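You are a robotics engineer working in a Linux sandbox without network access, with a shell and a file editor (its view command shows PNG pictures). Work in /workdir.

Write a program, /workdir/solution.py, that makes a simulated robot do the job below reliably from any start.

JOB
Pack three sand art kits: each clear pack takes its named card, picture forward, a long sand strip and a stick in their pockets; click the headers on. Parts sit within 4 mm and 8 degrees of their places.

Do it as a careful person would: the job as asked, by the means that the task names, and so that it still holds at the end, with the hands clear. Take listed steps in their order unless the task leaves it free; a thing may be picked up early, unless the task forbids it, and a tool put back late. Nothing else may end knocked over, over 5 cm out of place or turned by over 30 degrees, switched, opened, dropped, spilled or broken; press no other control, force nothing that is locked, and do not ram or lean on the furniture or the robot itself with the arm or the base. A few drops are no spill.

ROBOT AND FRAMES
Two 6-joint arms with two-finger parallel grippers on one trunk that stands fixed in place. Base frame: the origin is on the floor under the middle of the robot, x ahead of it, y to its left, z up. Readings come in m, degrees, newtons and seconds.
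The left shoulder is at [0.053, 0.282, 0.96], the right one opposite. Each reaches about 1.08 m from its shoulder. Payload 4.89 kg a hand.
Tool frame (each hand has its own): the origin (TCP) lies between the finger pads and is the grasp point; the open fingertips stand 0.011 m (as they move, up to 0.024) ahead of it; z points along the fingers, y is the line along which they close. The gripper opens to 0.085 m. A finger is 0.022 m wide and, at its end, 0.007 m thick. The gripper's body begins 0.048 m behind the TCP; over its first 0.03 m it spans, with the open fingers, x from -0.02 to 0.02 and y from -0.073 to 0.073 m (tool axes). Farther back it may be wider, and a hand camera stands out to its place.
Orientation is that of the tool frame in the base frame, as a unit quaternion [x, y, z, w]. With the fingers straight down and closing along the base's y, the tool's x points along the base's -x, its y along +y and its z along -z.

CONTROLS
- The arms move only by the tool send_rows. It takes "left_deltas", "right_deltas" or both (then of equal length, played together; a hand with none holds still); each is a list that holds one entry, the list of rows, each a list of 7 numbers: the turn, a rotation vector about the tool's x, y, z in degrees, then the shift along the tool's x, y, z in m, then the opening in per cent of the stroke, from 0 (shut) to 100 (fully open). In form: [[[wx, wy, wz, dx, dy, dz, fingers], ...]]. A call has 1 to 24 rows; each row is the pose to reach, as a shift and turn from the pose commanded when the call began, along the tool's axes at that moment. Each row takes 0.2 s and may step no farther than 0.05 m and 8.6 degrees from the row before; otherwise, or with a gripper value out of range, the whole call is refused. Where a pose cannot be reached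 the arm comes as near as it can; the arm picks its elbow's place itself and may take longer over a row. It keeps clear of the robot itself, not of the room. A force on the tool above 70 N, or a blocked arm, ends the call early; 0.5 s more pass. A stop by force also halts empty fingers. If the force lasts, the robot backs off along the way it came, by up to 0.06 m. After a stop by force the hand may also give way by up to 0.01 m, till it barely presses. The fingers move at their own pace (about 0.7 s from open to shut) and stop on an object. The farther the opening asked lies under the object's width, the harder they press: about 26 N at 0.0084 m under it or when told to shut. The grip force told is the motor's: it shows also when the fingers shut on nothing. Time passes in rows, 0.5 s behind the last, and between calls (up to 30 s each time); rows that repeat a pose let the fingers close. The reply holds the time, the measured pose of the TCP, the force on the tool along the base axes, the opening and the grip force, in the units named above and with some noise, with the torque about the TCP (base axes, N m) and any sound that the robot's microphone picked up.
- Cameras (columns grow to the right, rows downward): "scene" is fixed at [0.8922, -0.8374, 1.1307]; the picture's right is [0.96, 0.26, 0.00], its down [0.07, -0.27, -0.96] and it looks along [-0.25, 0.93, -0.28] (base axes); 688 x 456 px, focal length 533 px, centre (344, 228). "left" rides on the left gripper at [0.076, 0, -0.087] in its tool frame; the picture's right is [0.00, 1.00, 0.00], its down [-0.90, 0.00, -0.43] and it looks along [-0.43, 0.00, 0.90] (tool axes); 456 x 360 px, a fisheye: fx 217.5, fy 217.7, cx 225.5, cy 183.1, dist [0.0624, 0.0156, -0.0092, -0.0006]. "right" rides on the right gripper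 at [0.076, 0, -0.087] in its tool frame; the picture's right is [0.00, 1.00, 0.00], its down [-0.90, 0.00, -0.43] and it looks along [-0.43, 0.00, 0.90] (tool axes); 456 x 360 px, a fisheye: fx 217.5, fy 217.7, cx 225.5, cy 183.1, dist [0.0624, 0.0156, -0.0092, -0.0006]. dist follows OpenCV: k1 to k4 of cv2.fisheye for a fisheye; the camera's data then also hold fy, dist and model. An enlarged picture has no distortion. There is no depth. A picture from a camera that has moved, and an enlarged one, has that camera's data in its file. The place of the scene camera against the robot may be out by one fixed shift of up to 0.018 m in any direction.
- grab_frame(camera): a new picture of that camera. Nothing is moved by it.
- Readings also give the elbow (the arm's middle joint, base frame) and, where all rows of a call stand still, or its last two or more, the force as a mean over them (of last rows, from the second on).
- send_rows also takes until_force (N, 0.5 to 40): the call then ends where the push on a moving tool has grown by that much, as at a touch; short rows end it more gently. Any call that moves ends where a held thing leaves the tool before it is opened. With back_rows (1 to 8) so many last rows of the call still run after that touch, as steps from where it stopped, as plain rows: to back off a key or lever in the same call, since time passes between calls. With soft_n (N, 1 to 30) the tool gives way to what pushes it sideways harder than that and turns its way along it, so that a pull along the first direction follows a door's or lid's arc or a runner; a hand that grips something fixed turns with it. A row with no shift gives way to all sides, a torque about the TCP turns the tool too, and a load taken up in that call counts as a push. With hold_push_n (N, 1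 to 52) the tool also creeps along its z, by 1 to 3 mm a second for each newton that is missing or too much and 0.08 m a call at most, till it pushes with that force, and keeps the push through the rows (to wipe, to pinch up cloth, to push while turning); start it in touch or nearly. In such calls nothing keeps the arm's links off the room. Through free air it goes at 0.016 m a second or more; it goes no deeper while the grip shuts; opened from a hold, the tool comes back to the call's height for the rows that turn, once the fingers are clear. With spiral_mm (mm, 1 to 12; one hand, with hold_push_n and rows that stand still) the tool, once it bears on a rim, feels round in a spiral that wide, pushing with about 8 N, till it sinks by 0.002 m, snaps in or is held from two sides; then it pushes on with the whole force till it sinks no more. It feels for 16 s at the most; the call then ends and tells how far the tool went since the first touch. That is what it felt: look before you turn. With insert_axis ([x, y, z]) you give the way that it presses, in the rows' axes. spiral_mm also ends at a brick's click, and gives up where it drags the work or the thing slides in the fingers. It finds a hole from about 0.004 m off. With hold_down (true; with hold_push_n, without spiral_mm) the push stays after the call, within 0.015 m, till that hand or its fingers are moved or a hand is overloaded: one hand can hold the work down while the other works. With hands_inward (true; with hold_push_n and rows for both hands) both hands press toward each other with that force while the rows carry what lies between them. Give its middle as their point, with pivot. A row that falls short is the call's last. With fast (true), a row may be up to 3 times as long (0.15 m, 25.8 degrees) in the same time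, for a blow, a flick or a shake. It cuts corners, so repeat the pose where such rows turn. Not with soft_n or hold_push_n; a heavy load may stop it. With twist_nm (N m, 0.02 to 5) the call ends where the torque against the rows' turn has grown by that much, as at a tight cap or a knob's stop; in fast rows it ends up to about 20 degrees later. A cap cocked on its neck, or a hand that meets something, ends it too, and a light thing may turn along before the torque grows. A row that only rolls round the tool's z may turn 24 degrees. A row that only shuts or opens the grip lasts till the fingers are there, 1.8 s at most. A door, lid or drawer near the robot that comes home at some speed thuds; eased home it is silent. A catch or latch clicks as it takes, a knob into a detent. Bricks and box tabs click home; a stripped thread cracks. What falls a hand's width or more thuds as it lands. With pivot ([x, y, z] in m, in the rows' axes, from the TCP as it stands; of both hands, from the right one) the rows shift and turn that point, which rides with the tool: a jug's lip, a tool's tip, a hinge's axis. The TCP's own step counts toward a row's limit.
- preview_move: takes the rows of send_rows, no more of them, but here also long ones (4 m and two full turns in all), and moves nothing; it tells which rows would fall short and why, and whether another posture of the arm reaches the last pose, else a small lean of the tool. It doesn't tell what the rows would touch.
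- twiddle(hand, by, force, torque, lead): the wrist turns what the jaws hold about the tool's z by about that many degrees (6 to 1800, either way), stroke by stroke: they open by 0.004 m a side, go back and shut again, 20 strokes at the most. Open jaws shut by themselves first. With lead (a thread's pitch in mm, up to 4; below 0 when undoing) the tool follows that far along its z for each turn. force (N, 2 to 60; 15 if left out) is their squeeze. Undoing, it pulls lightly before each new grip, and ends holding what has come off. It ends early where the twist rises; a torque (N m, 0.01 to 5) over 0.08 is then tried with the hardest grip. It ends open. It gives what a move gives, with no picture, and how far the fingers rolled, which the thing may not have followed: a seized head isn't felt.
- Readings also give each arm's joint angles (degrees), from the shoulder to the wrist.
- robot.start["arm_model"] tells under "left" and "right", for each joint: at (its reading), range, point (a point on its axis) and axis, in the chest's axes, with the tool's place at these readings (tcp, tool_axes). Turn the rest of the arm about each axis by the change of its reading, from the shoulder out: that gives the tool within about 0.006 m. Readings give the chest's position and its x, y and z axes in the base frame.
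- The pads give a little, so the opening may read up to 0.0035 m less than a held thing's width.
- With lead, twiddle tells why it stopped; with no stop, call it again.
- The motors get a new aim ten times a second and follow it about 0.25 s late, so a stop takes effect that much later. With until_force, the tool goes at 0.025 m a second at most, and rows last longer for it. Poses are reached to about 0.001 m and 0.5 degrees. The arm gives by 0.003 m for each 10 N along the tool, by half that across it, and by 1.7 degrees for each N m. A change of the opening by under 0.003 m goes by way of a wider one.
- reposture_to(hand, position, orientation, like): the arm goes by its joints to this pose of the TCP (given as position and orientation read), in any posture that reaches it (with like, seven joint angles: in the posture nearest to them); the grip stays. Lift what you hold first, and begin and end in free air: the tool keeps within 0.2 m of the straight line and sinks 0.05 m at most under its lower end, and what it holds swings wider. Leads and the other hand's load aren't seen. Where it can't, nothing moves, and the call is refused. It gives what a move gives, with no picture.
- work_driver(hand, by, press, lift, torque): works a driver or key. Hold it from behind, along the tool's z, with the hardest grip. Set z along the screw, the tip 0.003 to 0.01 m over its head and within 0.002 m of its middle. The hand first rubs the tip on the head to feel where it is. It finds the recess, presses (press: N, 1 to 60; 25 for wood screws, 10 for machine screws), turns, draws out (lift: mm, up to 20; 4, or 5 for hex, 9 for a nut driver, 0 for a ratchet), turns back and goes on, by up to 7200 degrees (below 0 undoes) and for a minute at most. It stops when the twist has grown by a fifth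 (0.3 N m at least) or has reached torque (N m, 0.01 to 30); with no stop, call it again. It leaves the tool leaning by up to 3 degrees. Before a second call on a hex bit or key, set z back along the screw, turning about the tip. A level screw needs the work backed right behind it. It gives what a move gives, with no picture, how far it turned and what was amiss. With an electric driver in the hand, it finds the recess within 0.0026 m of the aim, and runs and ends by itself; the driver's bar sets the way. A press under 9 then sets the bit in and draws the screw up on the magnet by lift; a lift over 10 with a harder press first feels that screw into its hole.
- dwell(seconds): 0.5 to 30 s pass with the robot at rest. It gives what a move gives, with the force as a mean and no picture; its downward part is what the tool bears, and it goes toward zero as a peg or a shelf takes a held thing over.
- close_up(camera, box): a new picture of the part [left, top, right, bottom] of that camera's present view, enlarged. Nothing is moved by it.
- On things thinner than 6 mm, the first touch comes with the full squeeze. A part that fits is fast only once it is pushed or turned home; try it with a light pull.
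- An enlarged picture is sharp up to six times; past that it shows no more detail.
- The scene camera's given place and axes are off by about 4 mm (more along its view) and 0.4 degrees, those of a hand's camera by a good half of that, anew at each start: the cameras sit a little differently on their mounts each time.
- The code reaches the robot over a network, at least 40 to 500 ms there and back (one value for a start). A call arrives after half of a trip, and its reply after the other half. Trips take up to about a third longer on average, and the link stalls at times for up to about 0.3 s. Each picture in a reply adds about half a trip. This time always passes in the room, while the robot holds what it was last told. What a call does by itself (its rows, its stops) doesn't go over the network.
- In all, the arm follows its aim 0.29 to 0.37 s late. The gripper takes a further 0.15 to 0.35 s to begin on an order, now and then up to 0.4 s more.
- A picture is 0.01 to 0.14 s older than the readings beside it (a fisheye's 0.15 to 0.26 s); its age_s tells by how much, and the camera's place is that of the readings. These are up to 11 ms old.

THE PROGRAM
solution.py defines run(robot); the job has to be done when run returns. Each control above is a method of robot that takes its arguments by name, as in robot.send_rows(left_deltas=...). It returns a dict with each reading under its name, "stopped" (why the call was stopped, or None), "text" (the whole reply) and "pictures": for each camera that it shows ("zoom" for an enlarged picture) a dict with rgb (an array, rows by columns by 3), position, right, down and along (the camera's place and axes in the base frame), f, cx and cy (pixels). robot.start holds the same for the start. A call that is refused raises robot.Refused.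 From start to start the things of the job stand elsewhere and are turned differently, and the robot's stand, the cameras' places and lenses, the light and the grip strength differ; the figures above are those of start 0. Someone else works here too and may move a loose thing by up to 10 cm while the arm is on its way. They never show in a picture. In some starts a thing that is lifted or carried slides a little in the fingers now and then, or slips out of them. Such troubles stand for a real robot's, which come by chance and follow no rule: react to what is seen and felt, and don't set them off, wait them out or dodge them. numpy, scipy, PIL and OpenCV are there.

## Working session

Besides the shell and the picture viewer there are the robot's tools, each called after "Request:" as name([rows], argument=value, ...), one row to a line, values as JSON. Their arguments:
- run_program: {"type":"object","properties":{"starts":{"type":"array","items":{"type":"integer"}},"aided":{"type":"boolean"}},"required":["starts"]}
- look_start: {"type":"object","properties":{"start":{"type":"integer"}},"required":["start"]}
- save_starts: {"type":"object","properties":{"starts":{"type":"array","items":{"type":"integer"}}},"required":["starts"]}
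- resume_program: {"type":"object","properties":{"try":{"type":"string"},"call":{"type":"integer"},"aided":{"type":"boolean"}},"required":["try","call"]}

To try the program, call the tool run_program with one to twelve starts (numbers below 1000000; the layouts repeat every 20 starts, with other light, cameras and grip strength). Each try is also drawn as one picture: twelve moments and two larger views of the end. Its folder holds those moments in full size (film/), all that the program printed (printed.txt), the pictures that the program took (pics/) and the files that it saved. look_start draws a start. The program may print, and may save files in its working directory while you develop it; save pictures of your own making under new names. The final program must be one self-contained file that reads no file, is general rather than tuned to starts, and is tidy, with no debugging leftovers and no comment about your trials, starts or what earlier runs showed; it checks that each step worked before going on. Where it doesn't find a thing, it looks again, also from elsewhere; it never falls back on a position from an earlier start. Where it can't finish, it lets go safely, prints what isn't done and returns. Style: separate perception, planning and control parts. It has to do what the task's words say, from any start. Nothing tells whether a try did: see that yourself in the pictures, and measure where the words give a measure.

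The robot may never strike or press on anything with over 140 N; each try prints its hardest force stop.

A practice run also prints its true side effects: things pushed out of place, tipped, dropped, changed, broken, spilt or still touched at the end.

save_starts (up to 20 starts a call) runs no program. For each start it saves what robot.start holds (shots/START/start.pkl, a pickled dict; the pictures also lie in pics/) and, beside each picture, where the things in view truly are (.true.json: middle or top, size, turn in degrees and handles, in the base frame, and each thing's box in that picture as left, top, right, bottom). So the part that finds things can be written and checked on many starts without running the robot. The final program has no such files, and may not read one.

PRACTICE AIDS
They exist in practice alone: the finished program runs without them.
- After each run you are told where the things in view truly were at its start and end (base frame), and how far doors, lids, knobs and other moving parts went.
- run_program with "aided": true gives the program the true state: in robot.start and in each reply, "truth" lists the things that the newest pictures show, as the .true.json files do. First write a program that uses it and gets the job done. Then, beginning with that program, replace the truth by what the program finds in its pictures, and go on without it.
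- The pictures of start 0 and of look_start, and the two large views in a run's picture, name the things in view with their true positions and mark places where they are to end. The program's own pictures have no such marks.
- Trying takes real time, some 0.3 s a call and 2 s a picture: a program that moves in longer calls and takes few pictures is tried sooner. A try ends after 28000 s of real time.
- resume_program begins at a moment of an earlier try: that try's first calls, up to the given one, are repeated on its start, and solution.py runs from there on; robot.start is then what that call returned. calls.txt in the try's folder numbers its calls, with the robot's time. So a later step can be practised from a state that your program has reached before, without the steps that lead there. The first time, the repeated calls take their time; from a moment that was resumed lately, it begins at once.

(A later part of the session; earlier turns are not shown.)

```bash
cd /workdir; ls; ls dev; wc -l dev/src/*.py; cat dev/build.sh; cat dev/src/0_geometry.py
```

```text
__pycache__
dev
layouts.txt
pics
runs
shots
solution.py
start0
base.py
base2.py
build.sh
cal0.py
cal_start0.pkl
collect_a.py
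core.py
drops.py
ds.py
exp1.py
exp2.py
exp3.py
feas.py
kin.py
lab.py
m.png
m10.png
m6.png
m7.png
mkposes.py
mont.py
only_first.py
ov.py
poses_card,header.pkl
poses_strip,stick.pkl
rect.py
rep.sh
rep2.sh
sc0.png
sc12.png
sc18.png
sc6.png
showlog.py
spy.py
src
src_v1
steps.py
t1.py
tf.py
tp.py
wrap.py
  252 dev/src/0_geometry.py
  418 dev/src/1_perception.py
  306 dev/src/2_planning.py
  651 dev/src/3_control.py
 1627 total
#!/bin/bash
# build.sh [extra files...]  -> solution.py ; "build.sh final" gives the core alone
cd /workdir/dev
cat src/*.py > core.py
if [ "$1" = final ]; then cp core.py ../solution.py; else cat core.py "$@" wrap.py > ../solution.py; fi
python3 -m py_compile ../solution.py && wc -l ../solution.py
"""Pack three sand art kits: card, sand strip and stick into each clear pack, then the headers.

Lengths are in mm and angles in degrees; only the robot's own interface uses metres.
The file has four parts: geometry and models, perception, planning, control.
"""
import itertools
from dataclasses import dataclass, replace

import cv2
import numpy as np
from scipy.spatial.transform import Rotation

# ======================================================================================
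# Geometry and models
# ======================================================================================


class Pose:
    """A rigid placement: position p and rotation matrix R."""

    def __init__(self, p=(0, 0, 0), R=np.eye(3)):
        self.p, self.R = np.array(p, float), np.array(R, float)

    def __matmul__(self, other):
        if isinstance(other, Pose):
            return Pose(self @ other.p, self.R @ other.R)
        return np.asarray(other, float) @ self.R.T + self.p

    def inv(self):
        return Pose(-self.R.T @ self.p, self.R.T)

    def raised(self, height):
        return Pose(self.p + (0, 0, height), self.R)

    def back(self, distance):
        """A hand pose drawn back along its fingers."""
        return self @ Pose((0, 0, -distance))

    def coords(self):
        """The six numbers that place() takes."""
        return np.r_[self.p, Rotation.from_matrix(self.R).as_euler('xyz', degrees=True)]


def place(x=0, y=0, z=0, roll=0, pitch=0, yaw=0):
    return Pose((x, y, z), Rotation.from_euler('xyz', (roll, pitch, yaw), degrees=True).as_matrix())


def turn_of(R):
    return Rotation.from_matrix(R).as_rotvec(degrees=True)


def near(a, b, shift, turn):
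    return np.linalg.norm(a.p - b.p) < shift and np.linalg.norm(turn_of(a.R.T @ b.R)) < turn


def unit(v):
    return v / np.maximum(np.linalg.norm(v, axis=-1, keepdims=True), 1e-9)


def lattice(xs, ys, zs):
    return np.array(list(itertools.product(*map(np.atleast_1d, (xs, ys, zs)))), float)


def box(x, y, z):
    """A box as its lowest and highest corner; a single number is a width about zero."""
    return np.array([(-s / 2, s / 2) if np.isscalar(s) else s for s in (x, y, z)], float).T


def pierces(eye, points, corners, reach=np.inf):
    """For each point whether the ray from the eye through it meets a box; a reach of 1 ends at the point."""
    rays = points - eye
    crossings = (corners[:, None] - eye) / np.where(np.abs(rays) < 1e-9, 1e-9, rays)
    return crossings.min(0).max(-1) < np.minimum(crossings.max(0).min(-1), reach)


# The hand. Poses of a hand are those of its tool frame.
DOWN = Pose(R=np.diag([-1.0, 1.0, -1.0]))
MOUNT = Pose((75.7, 0, -87.5), [[0, -0.9026, -0.4305], [1, 0, 0], [0, -0.4305, 0.9026]])
FINGER_REACH = 24.0      # shut fingertips, ahead of the tool's origin
STROKE = 85.0


def finger_reach(opening):
    return FINGER_REACH - 13 * (opening / STROKE) ** 3


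def finger_boxes(opening):
    return [box(24, sorted((side * opening / 2, side * (opening / 2 + 24))), (-50, 24 - 0.15 * opening)) for side in (1, -1)]


def ramp(value, zero, one):
    return np.clip((value - zero) / (one - zero), 0, 1)


def hues(centre, spread, least, most=1.0):
    """A colour test that gives 0 to 1 from hue (degrees), saturation and value."""
    def test(hue, saturation, value):
        off = np.abs((hue - centre + 180) % 360 - 180)
        return (ramp(off, spread + 7, spread) * ramp(saturation, least - 0.12, least)
                * ramp(saturation, most + 0.12, most) * ramp(value, 0.06, 0.12))
    return test


def either(*tests):
    return lambda *hsv: np.max([test(*hsv) for test in tests], axis=0)


def other_than(test):
    return lambda *hsv: 1 - test(*hsv)


def pale(hue, saturation, value):
    return ramp(saturation, 0.36, 0.22) * ramp(value, 0.22, 0.36)


def cream(hue, saturation, value):
    """The back of a card: a shade warmer than the white around it."""
    warmth = saturation * np.cos(np.radians(hue - 47))
    white = np.percentile(np.append(warmth[(saturation < 0.2) & (value > 0.4)], 0), 25)
    return ramp(warmth - white, 0.025, 0.05) * ramp(saturation, 0.3, 0.2) * ramp(value, 0.2, 0.3)


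def sliver(hue, saturation, value):
    """A thin line of bamboo, even against wood."""
    ridge = cv2.morphologyEx(saturation * value, cv2.MORPH_TOPHAT, cv2.getStructuringElement(cv2.MORPH_ELLIPSE, (13, 13)))
    return ramp(ridge, 0.02, 0.08) * hues(36, 9, 0.3, 0.7)(hue, saturation, value)


WOOD = hues(33, 8, 0.36, 0.62)
BAMBOO = hues(36, 7, 0.38, 0.68)
LIME = hues(59, 9, 0.38, 0.62)
RED = hues(0, 11, 0.36)
HEADER_COLOURS = either(RED, hues(28, 24, 0.64))
PURPLE, BLUE, GREEN = hues(277, 22, 0.3), hues(222, 18, 0.35), hues(120, 28, 0.3)
YELLOW, PINK = hues(51, 7, 0.58), hues(353, 12, 0.4)
SAND_COLOURS = either(PURPLE, BLUE, GREEN, YELLOW, PINK)
EITHER_FACE = either(LIME, cream)
NOT_WOOD = other_than(WOOD)
PACKED_LIME, PACKED_BAMBOO = hues(59, 11, 0.22, 0.7), hues(35, 9, 0.25, 0.75)      # paler inside a pack


@dataclass(frozen=True, eq=False)
class Kind:
    """A sort of part. Its frame lies in the middle of its foot: x through it, y along it, z up."""
    name: str
    boxes: tuple        # its shape
    colour: object
    probes: tuple       # (colour test, weight, points) that mark it out in a picture
    marks: tuple        # the same for a part that has fallen
    clear: float        # how well these marks fit in a sure find
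    rest: float         # its pitch when it lies on the counter
    foot: float         # height of its foot over the counter while it waits
    play: tuple         # how far its waiting pose may differ from a rough find
    thickness: float    # between the finger pads
    bite: float         # how far below its top the fingertips hold it
    pocket: tuple       # where its foot ends up, in the frame of a pack

    @property
    def height(self):
        return max(b[1, 2] for b in self.boxes)

    @property
    def middle(self):
        return np.array((0, 0, self.height / 2))

    def points(self, count):
        """Points spread through the part, that many along each edge."""
        return np.concatenate([lattice(*np.linspace(*corners, count).T) for corners in self.boxes])


CARD = Kind('card', (box(1, 77, (0, 118)),), LIME,
            ((LIME, 1.0, lattice(-5, (-33, -18, 18, 33), 112)),
             (LIME, 1.0, lattice(-3, (-33, 33), (35, 60, 85))),
             (LIME, -0.5, lattice(-4, (-45, 45), (50, 75, 100))),
             (LIME, -0.5, lattice(-6, (-25, 0, 25), 126))),
            ((EITHER_FACE, 1.0, lattice(0, (0, -34, -17, 17, 34), (59, 5, 23, 41, 77, 95, 113))),
             (EITHER_FACE, -0.5, lattice(0, (-44, 44), range(5, 114, 18))),
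             (EITHER_FACE, -0.5, lattice(0, range(-34, 35, 17), (-6, 124)))),
            clear=0.72, rest=90, foot=5, play=(8, 6, 1.5, 1, 5, 12), thickness=1, bite=20, pocket=(5.4, 0, -121))
STRIP = Kind('strip', (box(1, 21.5, (0, 68)),), SAND_COLOURS,
             ((PURPLE, 0.8, lattice(0, (0, -6, 6), 61)),
              (BLUE, 0.7, lattice(0, (0, -6, 6), 47.5)),
              (GREEN, 0.5, lattice(0, (0, -6, 6), 34)),
              (SAND_COLOURS, -0.6, lattice(0, (-17, 17), (47, 61)))),
             (*((colour, 0.2, lattice(0, (0, -6, 6), (z, z - 3, z + 3)))
                for colour, z in ((GREEN, 34), (PURPLE, 61), (BLUE, 47.5), (YELLOW, 20.5), (PINK, 7))),
              (SAND_COLOURS, -0.5, lattice(0, (-14, 14), range(7, 62, 9)))),
             clear=0.56, rest=90, foot=4, play=(6, 6, 1.5, 1, 2, 3), thickness=6, bite=18, pocket=(-2.7, 18.9, -71))
STRIP_PILLOWS = box(5.2, 18, (1, 67))
STICK = Kind('stick', (box(2.7, 2.7, (0, 90)),), BAMBOO,
             ((BAMBOO, 2.0, lattice(0, 0, (80, 72, 76, 84))),
              (BAMBOO, -1.2, lattice(0, (-6, 6), (72, 78, 84))),
              (BAMBOO, -0.6, lattice(0, 0, (95, 99)))),
             ((sliver, 1.0, lattice(0, 0, range(3, 88, 4))),
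              (sliver, -0.3, lattice(0, 0, (-8, -4, 94, 98)))),
             clear=0.8, rest=90, foot=4, play=(6, 6, 0, 5, 5, 0), thickness=3, bite=20, pocket=(-2.7, -26.8, -93))
HEADER = Kind('header', (box(24, 91, (0, 10)), box(3, 80, (10, 42))), HEADER_COLOURS,
              ((RED, 1.0, lattice(0, (18, -18, -35, 35), 38)),
               (HEADER_COLOURS, 1.0, lattice((-9, 9), (-40, -20, 0, 20, 40), 6)),
               (HEADER_COLOURS, -0.5, lattice(0, (-54, 54), (0, 40))),
               (HEADER_COLOURS, -0.5, lattice((-21, 21), (-38, 0, 38), 0))),
              ((HEADER_COLOURS, 0.2, lattice(0, range(-36, 37, 12), (14, 21, 28))),
               (RED, 0.3, lattice(0, range(-39, 40, 13), 41)),
               (RED, 0.1, lattice(0, (-39, 39), (20, 30, 36))),
               (HEADER_COLOURS, 0.4, lattice((-11, 11), (-44, -30, 0, 30, 44), (1, 9))),
               (HEADER_COLOURS, -0.1, lattice((-12, 12), (-49, 49), (0, 10))),
               (HEADER_COLOURS, -0.1, lattice((-16, 16), (-44, 0, 44), (-3, 13))),
               (HEADER_COLOURS, -0.1, lattice((-4, 4), (-42, 0, 42), 46))),
              clear=0.74, rest=108, foot=0, play=(10, 16, 1.5, 0, 0, 14), thickness=3, bite=21, pocket=(0, 0, -8))

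KINDS = (CARD, STRIP, STICK, HEADER)

# The stand. Its frame lies on its top face, under the middle pack; x points away from the labels.
PITCH = 97.0
PACK_OFFSETS = (PITCH, 0.0, -PITCH)
STAND_HEIGHT = 27.0
COUNTER = box(3000, 3000, (-127, -STAND_HEIGHT))
STAND = box((-29, 33), 318, (-STAND_HEIGHT, 0))
LEDGE = -96.0           # no part is slid further out than this towards the counter's front edge
LABELS = tuple(b + (0, y, 0) for y in PACK_OFFSETS
               for b in (box((-26.2, -8.2), 60, 0), box((-28.9, -28.9), 60, (-21.8, -3.8))))
LABEL_MARGIN = box((-29, -26), 318, (-4, 0))      # the thin line of wood between the upper and the lower labels
BETWEEN_LABELS = (48, -48, 40, -40, 57, -57, 138, -138, 152, -152)
ON_LABELS = [y + dy for y in PACK_OFFSETS for dy in (-23, 0, 23)]
STAND_PROBES = ((WOOD, 1.0, lattice(-17, BETWEEN_LABELS, 0)),
                (WOOD, 1.0, lattice(-29, BETWEEN_LABELS, -13)),
                (WOOD, -1.0, lattice(-17, ON_LABELS, 0)),
                (WOOD, -1.0, lattice(-29, ON_LABELS, -13)))

# The block that holds strips and sticks. Its frame lies at the foot of the middle strip.
BLOCK = box(160, (-60, 26), (-4, 18))
ROW_OF_STICKS = box(135, (-48, -40), (0, 92))

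# A rail of the card rack, in the frame of the card that stands in it.
RAIL = box(24, 72, (-5, 17))

# A pack. Its frame lies in the middle of its rim's top face; it leans in the stand's slot.
PACK_IN_STAND = place(-3.4, 0, 104.8, pitch=-2)
PACK_ROCK_RADIUS = 116.0
RIM = box(18.4, 86, (-10, 0))
PACKS = box(22, 282, (-126, 0))
BACK_BOARD = box((7.2, 9.2), 84, (-126, 0))

# How much ink (0 to 9) each cell of a coarse grid holds, on the stand's labels and on the cards.
LABEL_PRINTS = {
    'fish': '113543525452514311004611828432937400004842822283927400002400525552504200',
    'car': '111455215414654111002801117716529000002902267856675000000466261154216100',
    'deer': '164515543555346551290468531753164291290568421742166750176516664565442161'}
CARD_PRINTS = {
    'fish': '00000000000021001457651036657770411555405435955564344384467684000146843024637552',
    'car': '00004200000495100005487101634664274515605649332055664700363406300363366322265784',
    'deer': '00000033001000121550000095500000774554564155386300354643003546430026286312795456'}
```

```bash
cd /workdir; cat dev/src/1_perception.py
```

```text
# ======================================================================================
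# Perception
# ======================================================================================


class View:
    """A picture with the pose of the hand and of the camera that took it."""

    def __init__(self, picture, tool, mount, balance):
        self.picture, self.tool, self.camera = picture, tool, tool @ mount
        self.rgb = (picture['rgb'] * balance).astype(np.float32)
        self.size = np.array(self.rgb.shape[1::-1])
        self.maps = {}

    def project(self, points):
        """Pixel indices (column, row) of points in the base frame."""
        lens, local = self.picture, self.camera.inv() @ points
        if lens.get('model') == 'fisheye':
            radius = np.maximum(np.hypot(local[..., :1], local[..., 1:2]), 1e-9)
            angle = np.arctan2(radius, local[..., 2:])
            flat = local[..., :2] / radius * angle * np.polyval([*lens['dist'][::-1], 1], angle ** 2)
        else:
            flat = local[..., :2] / np.maximum(local[..., 2:], 1e-3)
        return flat * (lens['f'], lens.get('fy', lens['f'])) + (lens['cx'] - 0.5, lens['cy'] - 0.5)

    def square_around(self, points):
        """The smallest square of this picture that holds the points, as close_up takes it."""
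        pixels = self.project(points)
        low, high = pixels.min(0), pixels.max(0)
        side = int(np.clip((high - low).max(), 76, self.size.min()))
        corner = np.clip((low + high - side) / 2, 0, self.size - side).astype(int)
        return [int(v) for v in (*corner, *(corner + side))]

    def holds(self, pixels):
        return ((pixels > 2) & (pixels < self.size - 3)).all(-1)

    def colour_map(self, test):
        if test not in self.maps:
            hsv = cv2.cvtColor(cv2.GaussianBlur(self.rgb / 255, (0, 0), 0.6), cv2.COLOR_RGB2HSV)
            self.maps[test] = test(*cv2.split(hsv)).astype(np.float32)
        return self.maps[test]

    def share(self, test, points):
        """How well each of the points passes a colour test."""
        pixels = self.project(points)
        columns, rows = np.moveaxis(np.clip(pixels.round(), 0, self.size - 1).astype(int), -1, 0)
        return self.colour_map(test)[rows, columns] * self.holds(pixels)


def sample(image, pixels):
    return cv2.remap(image, pixels.astype(np.float32), None, cv2.INTER_LINEAR, borderMode=cv2.BORDER_REPLICATE)


def white_balance(view):
    """Gains that make the grey and white parts of a wide picture neutral."""
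    pixels = view.picture['rgb'].reshape(-1, 3).astype(float)
    pixels = pixels[(pixels.min(1) > 70) & (pixels.max(1) < 245)]
    gains = np.ones(3)
    for limit in (0.25, 0.12, 0.08, 0.08):
        balanced = pixels * gains
        grey = pixels[np.ptp(balanced, axis=1) < limit * balanced.max(1)]
        if len(grey) > 500:
            gains = np.median(grey[:, 1:2] / grey, axis=0)
    return gains


def scan(views, probes, spots, yaws, least=0.45):
    """Rough poses, best first, at which a pattern of colour probes fits the views."""
    test, _, points = probes[0]
    likely = spots[np.max([v.share(test, spots + points.mean(0)) for v in views], axis=0) > 0.2]
    found = []
    for yaw in yaws:
        turn = place(yaw=yaw)
        score = sum(weight * view.share(colour, likely[:, None] + turn @ offsets).mean(1)
                    for view in views for colour, weight, offsets in probes) / (2 * len(views))
        found += [(s - 1e-3 * abs(yaw), Pose(p, turn.R)) for s, p in zip(score[score > least], likely[score > least])]
    body = np.concatenate([offsets for _, weight, offsets in probes if weight > 0])
    claimed = [np.zeros(view.size[::-1], np.float32) for view in views]
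    best = []
    for _, pose in sorted(found, key=lambda item: -item[0])[:4000]:
        pixels = [view.project(pose @ body) for view in views]
        if max(sample(mask, p[None]).mean() for mask, p in zip(claimed, pixels)) < 0.35:
            best.append(pose)
            for mask, p in zip(claimed, pixels):
                hull = cv2.convexHull(p.round().astype(np.int32))
                cv2.fillConvexPoly(mask, hull, 1)
                cv2.polylines(mask, [hull], True, 1, 1 + mask.shape[0] // 60)
    return best


def outline(boxes, eye, spacing):
    """Points on the silhouette of boxes as seen from the eye, with their along and outward directions."""
    rows, axes = [], np.eye(3)
    for corners, along, (i, j) in itertools.product(boxes, range(3), lattice((0, 1), (0, 1), 0)[:, :2].astype(int)):
        a, b = (along + 1) % 3, (along + 2) % 3
        out_a, out_b = (2 * i - 1) * axes[a], (2 * j - 1) * axes[b]
        base = corners[i, a] * axes[a] + corners[j, b] * axes[b]
        if ((eye - base) @ out_a > 0) != ((eye - base) @ out_b > 0):
            low, high = corners[:, along]
            count = int(np.ceil((high - low) / spacing))
            rows += [(base + (low + (k + 0.5) / count * (high - low)) * axes[along], axes[along], out_a + out_b)
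                     for k in range(count)]
    rows = np.array(rows)
    inner = np.any([pierces(eye, rows[:, 0] + 0.2 * rows[:, 2], corners) for corners in boxes], axis=0)
    return rows[~inner].transpose(1, 0, 2)


STEP = 0.5      # pixels between the samples of an edge profile


def edge_profiles(view, boxes, pose, pivot, colour, keep, span):
    """Edge strength across a model's outline, and how far the outline moves with each coordinate."""
    eye = pose.inv() @ view.camera.p
    points, along, outward = outline(boxes, eye, 5 * np.linalg.norm(eye) / view.picture['f'])
    used = view.holds(view.project(pose @ points)) & keep(points)
    points, along, outward = points[used], along[used], outward[used]
    pixels = view.project(pose @ points)
    tangent = unit(view.project(pose @ (points + 0.1 * along)) - pixels)
    normal = tangent[:, ::-1] * (1, -1)
    normal *= np.sign(np.sum(normal * (view.project(pose @ (points + 0.1 * outward)) - pixels), 1, keepdims=True))
    motion = np.stack([np.sum(normal * (view.project(pose @ pivot @ place(*nudge) @ (points - pivot.p)) - pixels), 1)
                       for nudge in 0.01 * np.eye(6)], 1) / 0.01
    if not len(points):
        return np.zeros((0, 2 * span + 1)), np.zeros((0, 2 * span + 1)), motion
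    across = pixels[:, None] + STEP * np.arange(-span, span + 1)[:, None] * normal[:, None]
    normal, tangent = normal[:, None], tangent[:, None]
    step = np.linalg.norm(sum(sample(view.rgb, across + normal + k * tangent) - sample(view.rgb, across - normal + k * tangent)
                              for k in (-1.5, 0, 1.5)), axis=-1) / 3
    merit = np.ones_like(step)
    if colour:
        tint = view.colour_map(colour)
        merit = sample(tint, across - 2.2 * normal) * (1 - 0.75 * sample(tint, across + 2.2 * normal))
    return step, merit, motion


def search_edges(step, merit, motion, spans):
    """The change of pose within the spans that lays the most outline on edges."""
    strength = (merit * step / (step + 25)).astype(np.float32)
    rows, middle = np.arange(len(strength)), strength.shape[1] // 2
    cloud = np.random.default_rng(0).uniform(-1, 1, (3000, 6)) * spans
    cloud[0], best = 0, np.zeros(6)
    for scale in (1, 0.45, 0.2, 0.08):
        trials = np.clip(best + scale * cloud, -spans, spans)
        blur = max(0.6, 0.12 * scale * np.linalg.norm(motion * spans, axis=1).mean()) / STEP
        smooth = cv2.GaussianBlur(strength, (2 * int(3 * blur) + 1, 1), blur)
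        columns = np.clip((trials @ motion.T / STEP).round().astype(int) + middle, 0, 2 * middle)
        best = trials[np.argmax(smooth[rows, columns].sum(1))]
    return best


def nearest_edges(step, merit):
    """For each profile the offset in pixels of the edge near its middle, and how much that edge counts."""
    rows, middle = np.arange(len(step)), step.shape[1] // 2
    offsets = STEP * np.arange(-middle, middle + 1)
    peak = (step >= np.roll(step, 1, 1)) & (step > np.roll(step, -1, 1))
    peak[:, [0, 1, -2, -1]] = False
    worth = peak * merit * step / (step + 25)
    column = np.clip(np.argmax(worth * np.exp(-offsets ** 2 / 12), 1), 2, 2 * middle - 2)
    before, top, after = (step[rows, column + k] for k in (-2, 0, 2))
    bend = np.minimum(before - 2 * top + after, -1e-3)
    return offsets[column] + STEP * np.clip((before - after) / bend, -1, 1), worth[rows, column]


def fit(views, boxes, guess, spans, colour=None, keep=lambda points: np.ones(len(points), bool)):
    """Lay the outline of a model on the edges in the views.

    spans tells how far each coordinate of the guess may be off, in the guess's own frame; keep picks
    the outline points that are in sight. Gives the pose and the share of the outline that lies on edges.
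    """
    spans, change = np.array(spans, float), np.zeros(6)
    points = outline(boxes, guess.inv() @ views[0].camera.p, 2)[0]
    pivot = Pose(points[keep(points)].mean(0))
    for reach in (1, 0.3, 0, 0, 0):
        pose = guess @ pivot @ place(*change) @ pivot.inv()
        span = 9
        if reach:
            motion = np.concatenate([edge_profiles(v, boxes, pose, pivot, None, keep, 1)[2] for v in views])
            span += int(min(np.max(np.abs(motion) @ spans, initial=0) * reach, 150) / STEP)
        profiles = [edge_profiles(v, boxes, pose, pivot, colour, keep, span) for v in views]
        step, merit, motion = map(np.concatenate, zip(*profiles))
        if len(step) < 8:
            return guess, 0.0
        if reach:
            change += search_edges(step, merit, motion, spans * reach)
            continue
        offsets, worth = nearest_edges(step, merit)
        scaled, update = motion * spans, np.zeros(6)
        for _ in range(4):
            weights = worth / (1 + (offsets - scaled @ update) ** 2)
            update = np.linalg.solve(scaled.T * weights @ scaled + 6 * np.eye(6),
                                     scaled.T * weights @ offsets - 6 * change / np.maximum(spans, 1e-9))
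        change += update * spans
    support = np.mean((worth > 0.15) & (np.abs(offsets - scaled @ update) < 1.6))
    return guess @ pivot @ place(*change) @ pivot.inv(), float(support)


def camera_mount(view, width):
    """Where the camera really sits on the hand, from the open finger pads in its picture; None if unclear."""
    pads = [box(22, sorted((side * width / 2, side * (width / 2 + 7))), (-26, 11)) for side in (1, -1)]
    tool, support = fit([view], pads, view.tool, (6, 6, 6, 0, 0, 0), keep=lambda p: (p[:, 2] < 7) | (abs(p[:, 0]) < 7))
    return tool.inv() @ view.camera if support > 0.55 else None


def spot_stand(views):
    """Rough poses of the stand, anywhere within the arms' reach."""
    spots = lattice(np.arange(450, 1100, 7), np.arange(-600, 600, 7), np.arange(700, 900, 14))
    return scan(views, STAND_PROBES, spots, range(-18, 19, 6))


def measure_stand(view, rough):
    fits = (fit([view], LABELS, rough @ place(yaw=turn), (22, 14, 22, 0, 0, 4), NOT_WOOD) for turn in (0, -6, 6, -12, 12))
    return next((stand for stand, support in fits if support > 0.7), None)


def spot_parts(views, kind, stand, centre=(780, 0), reach=(340, 700), spacing=4):
    """Rough poses of the parts of a kind that wait on the counter about the centre."""
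    xs, ys = (np.arange(c - r, c + r, spacing) for c, r in zip(centre, reach))
    yaw = stand.coords()[5]
    yaws = {HEADER: range(-90, 90, 10), CARD: (yaw - 15, yaw, yaw + 15)}.get(kind, (yaw,))
    return scan(views, kind.probes, lattice(xs, ys, stand.p[2] - STAND_HEIGHT + kind.foot), yaws)


def measure_parts(views, kind, roughs):
    """The exact poses of the cards, strips or sticks in a rack that the views bear out, the clearest first."""
    fits = [fit(views, kind.boxes, rough, kind.play, kind.colour, lambda p: p[:, 2] >= 24) for rough in roughs[:8]]

    def distinct(a, b):     # neither the same place nor the same line of sight
        rays = [[unit((pose @ (0, 0, 0.7 * kind.height) - view.camera.p)[:2]) for pose in (a, b)] for view in views]
        return np.linalg.norm(a.p - b.p) > 12 and all(np.linalg.norm(p - q) > 0.01 for p, q in rays)

    found = []
    for pose, support in sorted(fits, key=lambda item: -item[1]):
        if support > 0.55 and all(distinct(pose, other) for other in found):
            found.append(pose)
    return found


def in_sight(view, points, blockers):
    """For each point whether none of the blockers (pose, box) hides it."""
    hidden = [pierces(pose.inv() @ view.camera.p, pose.inv() @ points, corners, 1) for pose, corners in blockers]
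    return ~np.any(hidden, axis=0)


def measure_header(view, rough, blockers):
    """The exact pose of a header that stands on the counter near a rough find; None if none does."""
    nearby = np.arange(-45, 46, 3)
    fits = []
    for guess in (rough, *scan([view], HEADER.probes, rough.p + lattice(nearby, nearby, 0), range(-90, 90, 6))[:2]):
        def keep(points):
            return in_sight(view, guess @ points, blockers)
        if keep(outline(HEADER.boxes, guess.inv() @ view.camera.p, 3)[0]).mean() > 0.45:
            fits.append(fit([view], HEADER.boxes, guess, HEADER.play, HEADER.colour, keep))
    seen, support = max(fits, key=lambda item: item[1], default=(None, 0))
    return seen if support > 0.65 else None


def tumbled(kind, count, rng):
    """Turns that a fallen part may have: most lie at rest, some lean or stand."""
    def mostly_none(spread):
        return rng.uniform(-spread, spread, count) * (rng.random(count) < 0.4)
    angles = np.c_[rng.uniform(0, 360, count), kind.rest * (rng.random(count) < 0.8) + mostly_none(90), mostly_none(90)]
    return Rotation.from_euler('ZYZ', angles, degrees=True)


def spot_fallen(views, kind, centre, reach, doubt, counter):
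    """Rough poses, best first, of the parts of a kind that lie or lean in any way about the centre."""
    rng, spacing = np.random.default_rng(0), 2 if kind is STICK else 3
    sides = np.arange(-reach, reach, spacing)
    spots = centre + lattice(sides, sides, np.arange(-15, 1.5 * reach, spacing))
    spots = spots[sum(view.share(kind.marks[0][0], spots) for view in views) > 0.6 * len(views)]
    if not len(spots):
        return []

    def scores(places, turns):
        axes = turns.as_matrix().transpose(0, 2, 1)
        sunk = counter - places[:, 2] - ((kind.points(2) - kind.middle) @ axes)[..., 2].min(1)
        return sum(weight * view.share(test, places[:, None] + (points - kind.middle) @ axes).mean(1)
                   for view in views for test, weight, points in kind.marks) / len(views) - ramp(sunk, 4, 30)

    places, turns = rng.choice(spots, 25000), tumbled(kind, 25000, rng)
    best = np.argsort(-scores(places, turns))[:150]
    for step in np.geomspace(7, 0.3, 14):       # each guess climbs on by itself, with 30 tries a step
        parents = np.repeat(best, 30)
        jolts = step * rng.normal(size=(len(parents), 6)) * rng.random((len(parents), 1))
        jolts[::30] = 0
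        places, turns = places[parents] + jolts[:, :3], Rotation.from_rotvec(2 * jolts[:, 3:], degrees=True) * turns[parents]
        score = scores(places, turns)
        best = 30 * np.arange(len(best)) + score.reshape(-1, 30).argmax(1)
    found = []
    for k in sorted(best, key=lambda k: -score[k]):
        if score[k] > kind.clear - doubt and all(np.linalg.norm(places[k] - pose @ kind.middle) > 0.4 * kind.height for pose in found):
            found.append(Pose(places[k], turns[k].as_matrix()) @ Pose(-kind.middle))
    return found


def levelled(kind, part):
    """The pose of a fallen part, made to lie exactly level where it nearly does."""
    yaw, pitch, spin = Rotation.from_matrix(part.R).as_euler('ZYZ', degrees=True)
    if abs(pitch - kind.rest) < (2.5 if kind is CARD else 5):
        pitch = kind.rest
    if kind is STICK or abs(spin - 90 * round(spin / 90)) < (2.5 if kind is CARD else 12):
        spin = 0 if kind is STICK else 90 * round(spin / 90)
    turn = Rotation.from_euler('ZYZ', (yaw, pitch, spin), degrees=True).as_matrix()
    return Pose(part @ kind.middle, turn) @ Pose(-kind.middle)


def measure_fallen(views, kind, rough):
    """The exact pose of a fallen part near a rough find; None if the views do not bear it out."""
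    spans = (3, 3, 1, 4, 4, 0) if kind is STICK else (4, 4, 4, 5, 8, 8)
    seen, support = fit(views, kind.boxes, rough, spans, EITHER_FACE if kind is CARD else kind.colour)
    return levelled(kind, seen) if support > (0.35 if kind is STRIP else 0.45) else None


def ink(view, corner, across, down, cells):
    """How dark the print is in each cell of a flat patch, with zero mean and unit length."""
    fine = 10 * np.array(cells)
    a, b = np.meshgrid(*((np.arange(n) + 0.5) / n for n in fine))
    patch = sample(view.rgb, view.project(corner + a[..., None] * across + b[..., None] * down))[..., :2].sum(-1)
    paper = cv2.morphologyEx(patch, cv2.MORPH_CLOSE, np.ones((15, 15), np.uint8))
    cell = cv2.resize(1 - patch / np.maximum(paper, 1), cells, interpolation=cv2.INTER_AREA).ravel()
    return unit(cell - cell.mean())


def label_ink(view, stand, offset):
    return ink(view, stand @ (-9.7, offset + 27, 0), stand.R @ (0, -54, 0), stand.R @ (-15, 0, 0), (18, 4))


def card_ink(view, card):
    return ink(view, card @ (-0.5, 34, 113), card.R @ (0, -68, 0), card.R @ (0, 0, -87), (8, 10))


def likeness(seen, known):
    """How well the ink seen matches each of the known prints, up to 1."""
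    digits = {name: np.array(list(text), float) for name, text in known.items()}
    return {name: seen @ unit(d - d.mean()) for name, d in digits.items()}


def name_prints(inks, known):
    """A different name for each print, from the known ones; None unless every match is clear."""
    match = [likeness(seen, known) for seen in inks]
    names = [max(scores, key=scores.get) for scores in match]
    clear = all(scores[name] > 0.5 for scores, name in zip(match, names))
    return names if clear and len(set(names)) == len(names) else None


def read_card(views, card):
    """The name of a card that may be turned any way, and its pose the right way round; None if unclear."""
    readings = []
    for view in views:
        seen, _ = fit([view], CARD.boxes, card, (4, 3, 5, 3, 4, 2), EITHER_FACE)
        for yaw, roll in itertools.product((0, 180), repeat=2):
            turn = Pose(CARD.middle) @ place(roll=roll, yaw=yaw) @ Pose(-CARD.middle)
            if ((seen @ turn).inv() @ view.camera.p)[0] < 0:
                readings += [(match, name, card @ turn) for name, match in likeness(card_ink(view, seen @ turn), CARD_PRINTS).items()]
    match, name, card = max(readings, key=lambda reading: reading[0])
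    return (name, card) if match > 0.5 else None


def measure_pack(view, pack):
    """From above: the pack's place across its slot, by the white back boards' top edge; None if unclear."""
    boards = [BACK_BOARD + (0, y, 0) for y in PACK_OFFSETS]
    seen, support = fit([view], boards, pack, (10, 0, 0, 0, 0, 0.6), NOT_WOOD,
                        lambda p: (p[:, 2] == 0) & (p[:, 0] == BACK_BOARD[1, 0]))
    return seen if support > 0.15 else None


def measure_across(view, kind, part):
    """From the holding hand: a held part's pose, put right in the direction in which the fingers close."""
    spans = {HEADER: (2, 0, 0, 0, 0, 1.5), CARD: (1.5, 0, 0, 0, 1, 0)}.get(kind, (1.5, 0, 0, 0, 0, 0))
    boxes = (STRIP_PILLOWS,) if kind is STRIP else kind.boxes
    seen, support = fit([view], boxes, part, spans, kind.colour, lambda p: p[:, 2] < 0.55 * kind.height)
    return seen if support > 0.2 else part


def measure_rim(view, pack):
    """From the front: the pack's place along its slot and its height; None if unclear."""
    seen, support = fit([view], [RIM + (0, y, 0) for y in PACK_OFFSETS], pack, (1.5, 4, 3, 0.3, 0, 0), pale)
    return seen if support > 0.3 else None


def measure_along(view, kind, part):
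    """From the front: a held part's pose, put right in the plane of the finger pads; None if it is not there."""
    seen, support = fit([view], kind.boxes, part, (0, 12, 14, 12, 0, 0), kind.colour,
                        lambda p: p[:, 2] < kind.height - kind.bite - 6)
    if support < 0.3:
        return None
    if kind in (STRIP, STICK):      # their outlines tell little of their height: see where the foot's colour ends
        heights = np.arange(-38, 38, 0.25)
        shares = view.share(PINK if kind is STRIP else BAMBOO, seen @ lattice(0, 0, heights))
        rise = np.correlate(shares, np.repeat((-1, 1), 32)) / 32
        seen = seen @ place(z=heights[32 + np.argmax(rise)] - 0.9) if rise.max() > 0.3 else None
    return seen


def best_line(view, test, pose, line, direction):
    """The greatest share of a colour along a line of points that may be a little off in one direction."""
    shifts = np.arange(-3.5, 3.6, 0.25)[:, None, None] * direction
    return view.share(test, pose @ (line + shifts)).mean(1).max()


def is_in_place(front, above, kind, seat):
    """Whether a part shows at its place in a pack."""
    if kind is CARD:
        return best_line(above, PACKED_LIME, seat, lattice(0, range(-30, 31, 3), kind.height), (1, 0, 0)) > 0.6
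    if kind is STRIP:
        return np.mean([front.share(test, seat @ points).mean() for test, weight, points in kind.probes if weight > 0]) > 0.5
    if kind is STICK:
        return best_line(front, PACKED_BAMBOO, seat, lattice(0, 0, range(45, 80, 3)), (0, 1, 0)) > 0.6
    seen, support = fit([front], kind.boxes, seat, (0, 4, 6, 6, 0, 0), kind.colour)
    return support > 0.4 and near(seen, seat, 2.5, 1.5)


def sticks_out(front, kind, seat):
    """Whether the top of a part shows over the rim."""
    over_rim = lattice(0, 0, np.arange(1.5, 4, 0.5) - kind.pocket[2] + 10 * (kind is HEADER))
    return best_line(front, PURPLE if kind is STRIP else kind.colour, seat, over_rim, (0, 1, 0)) > 0.5
```

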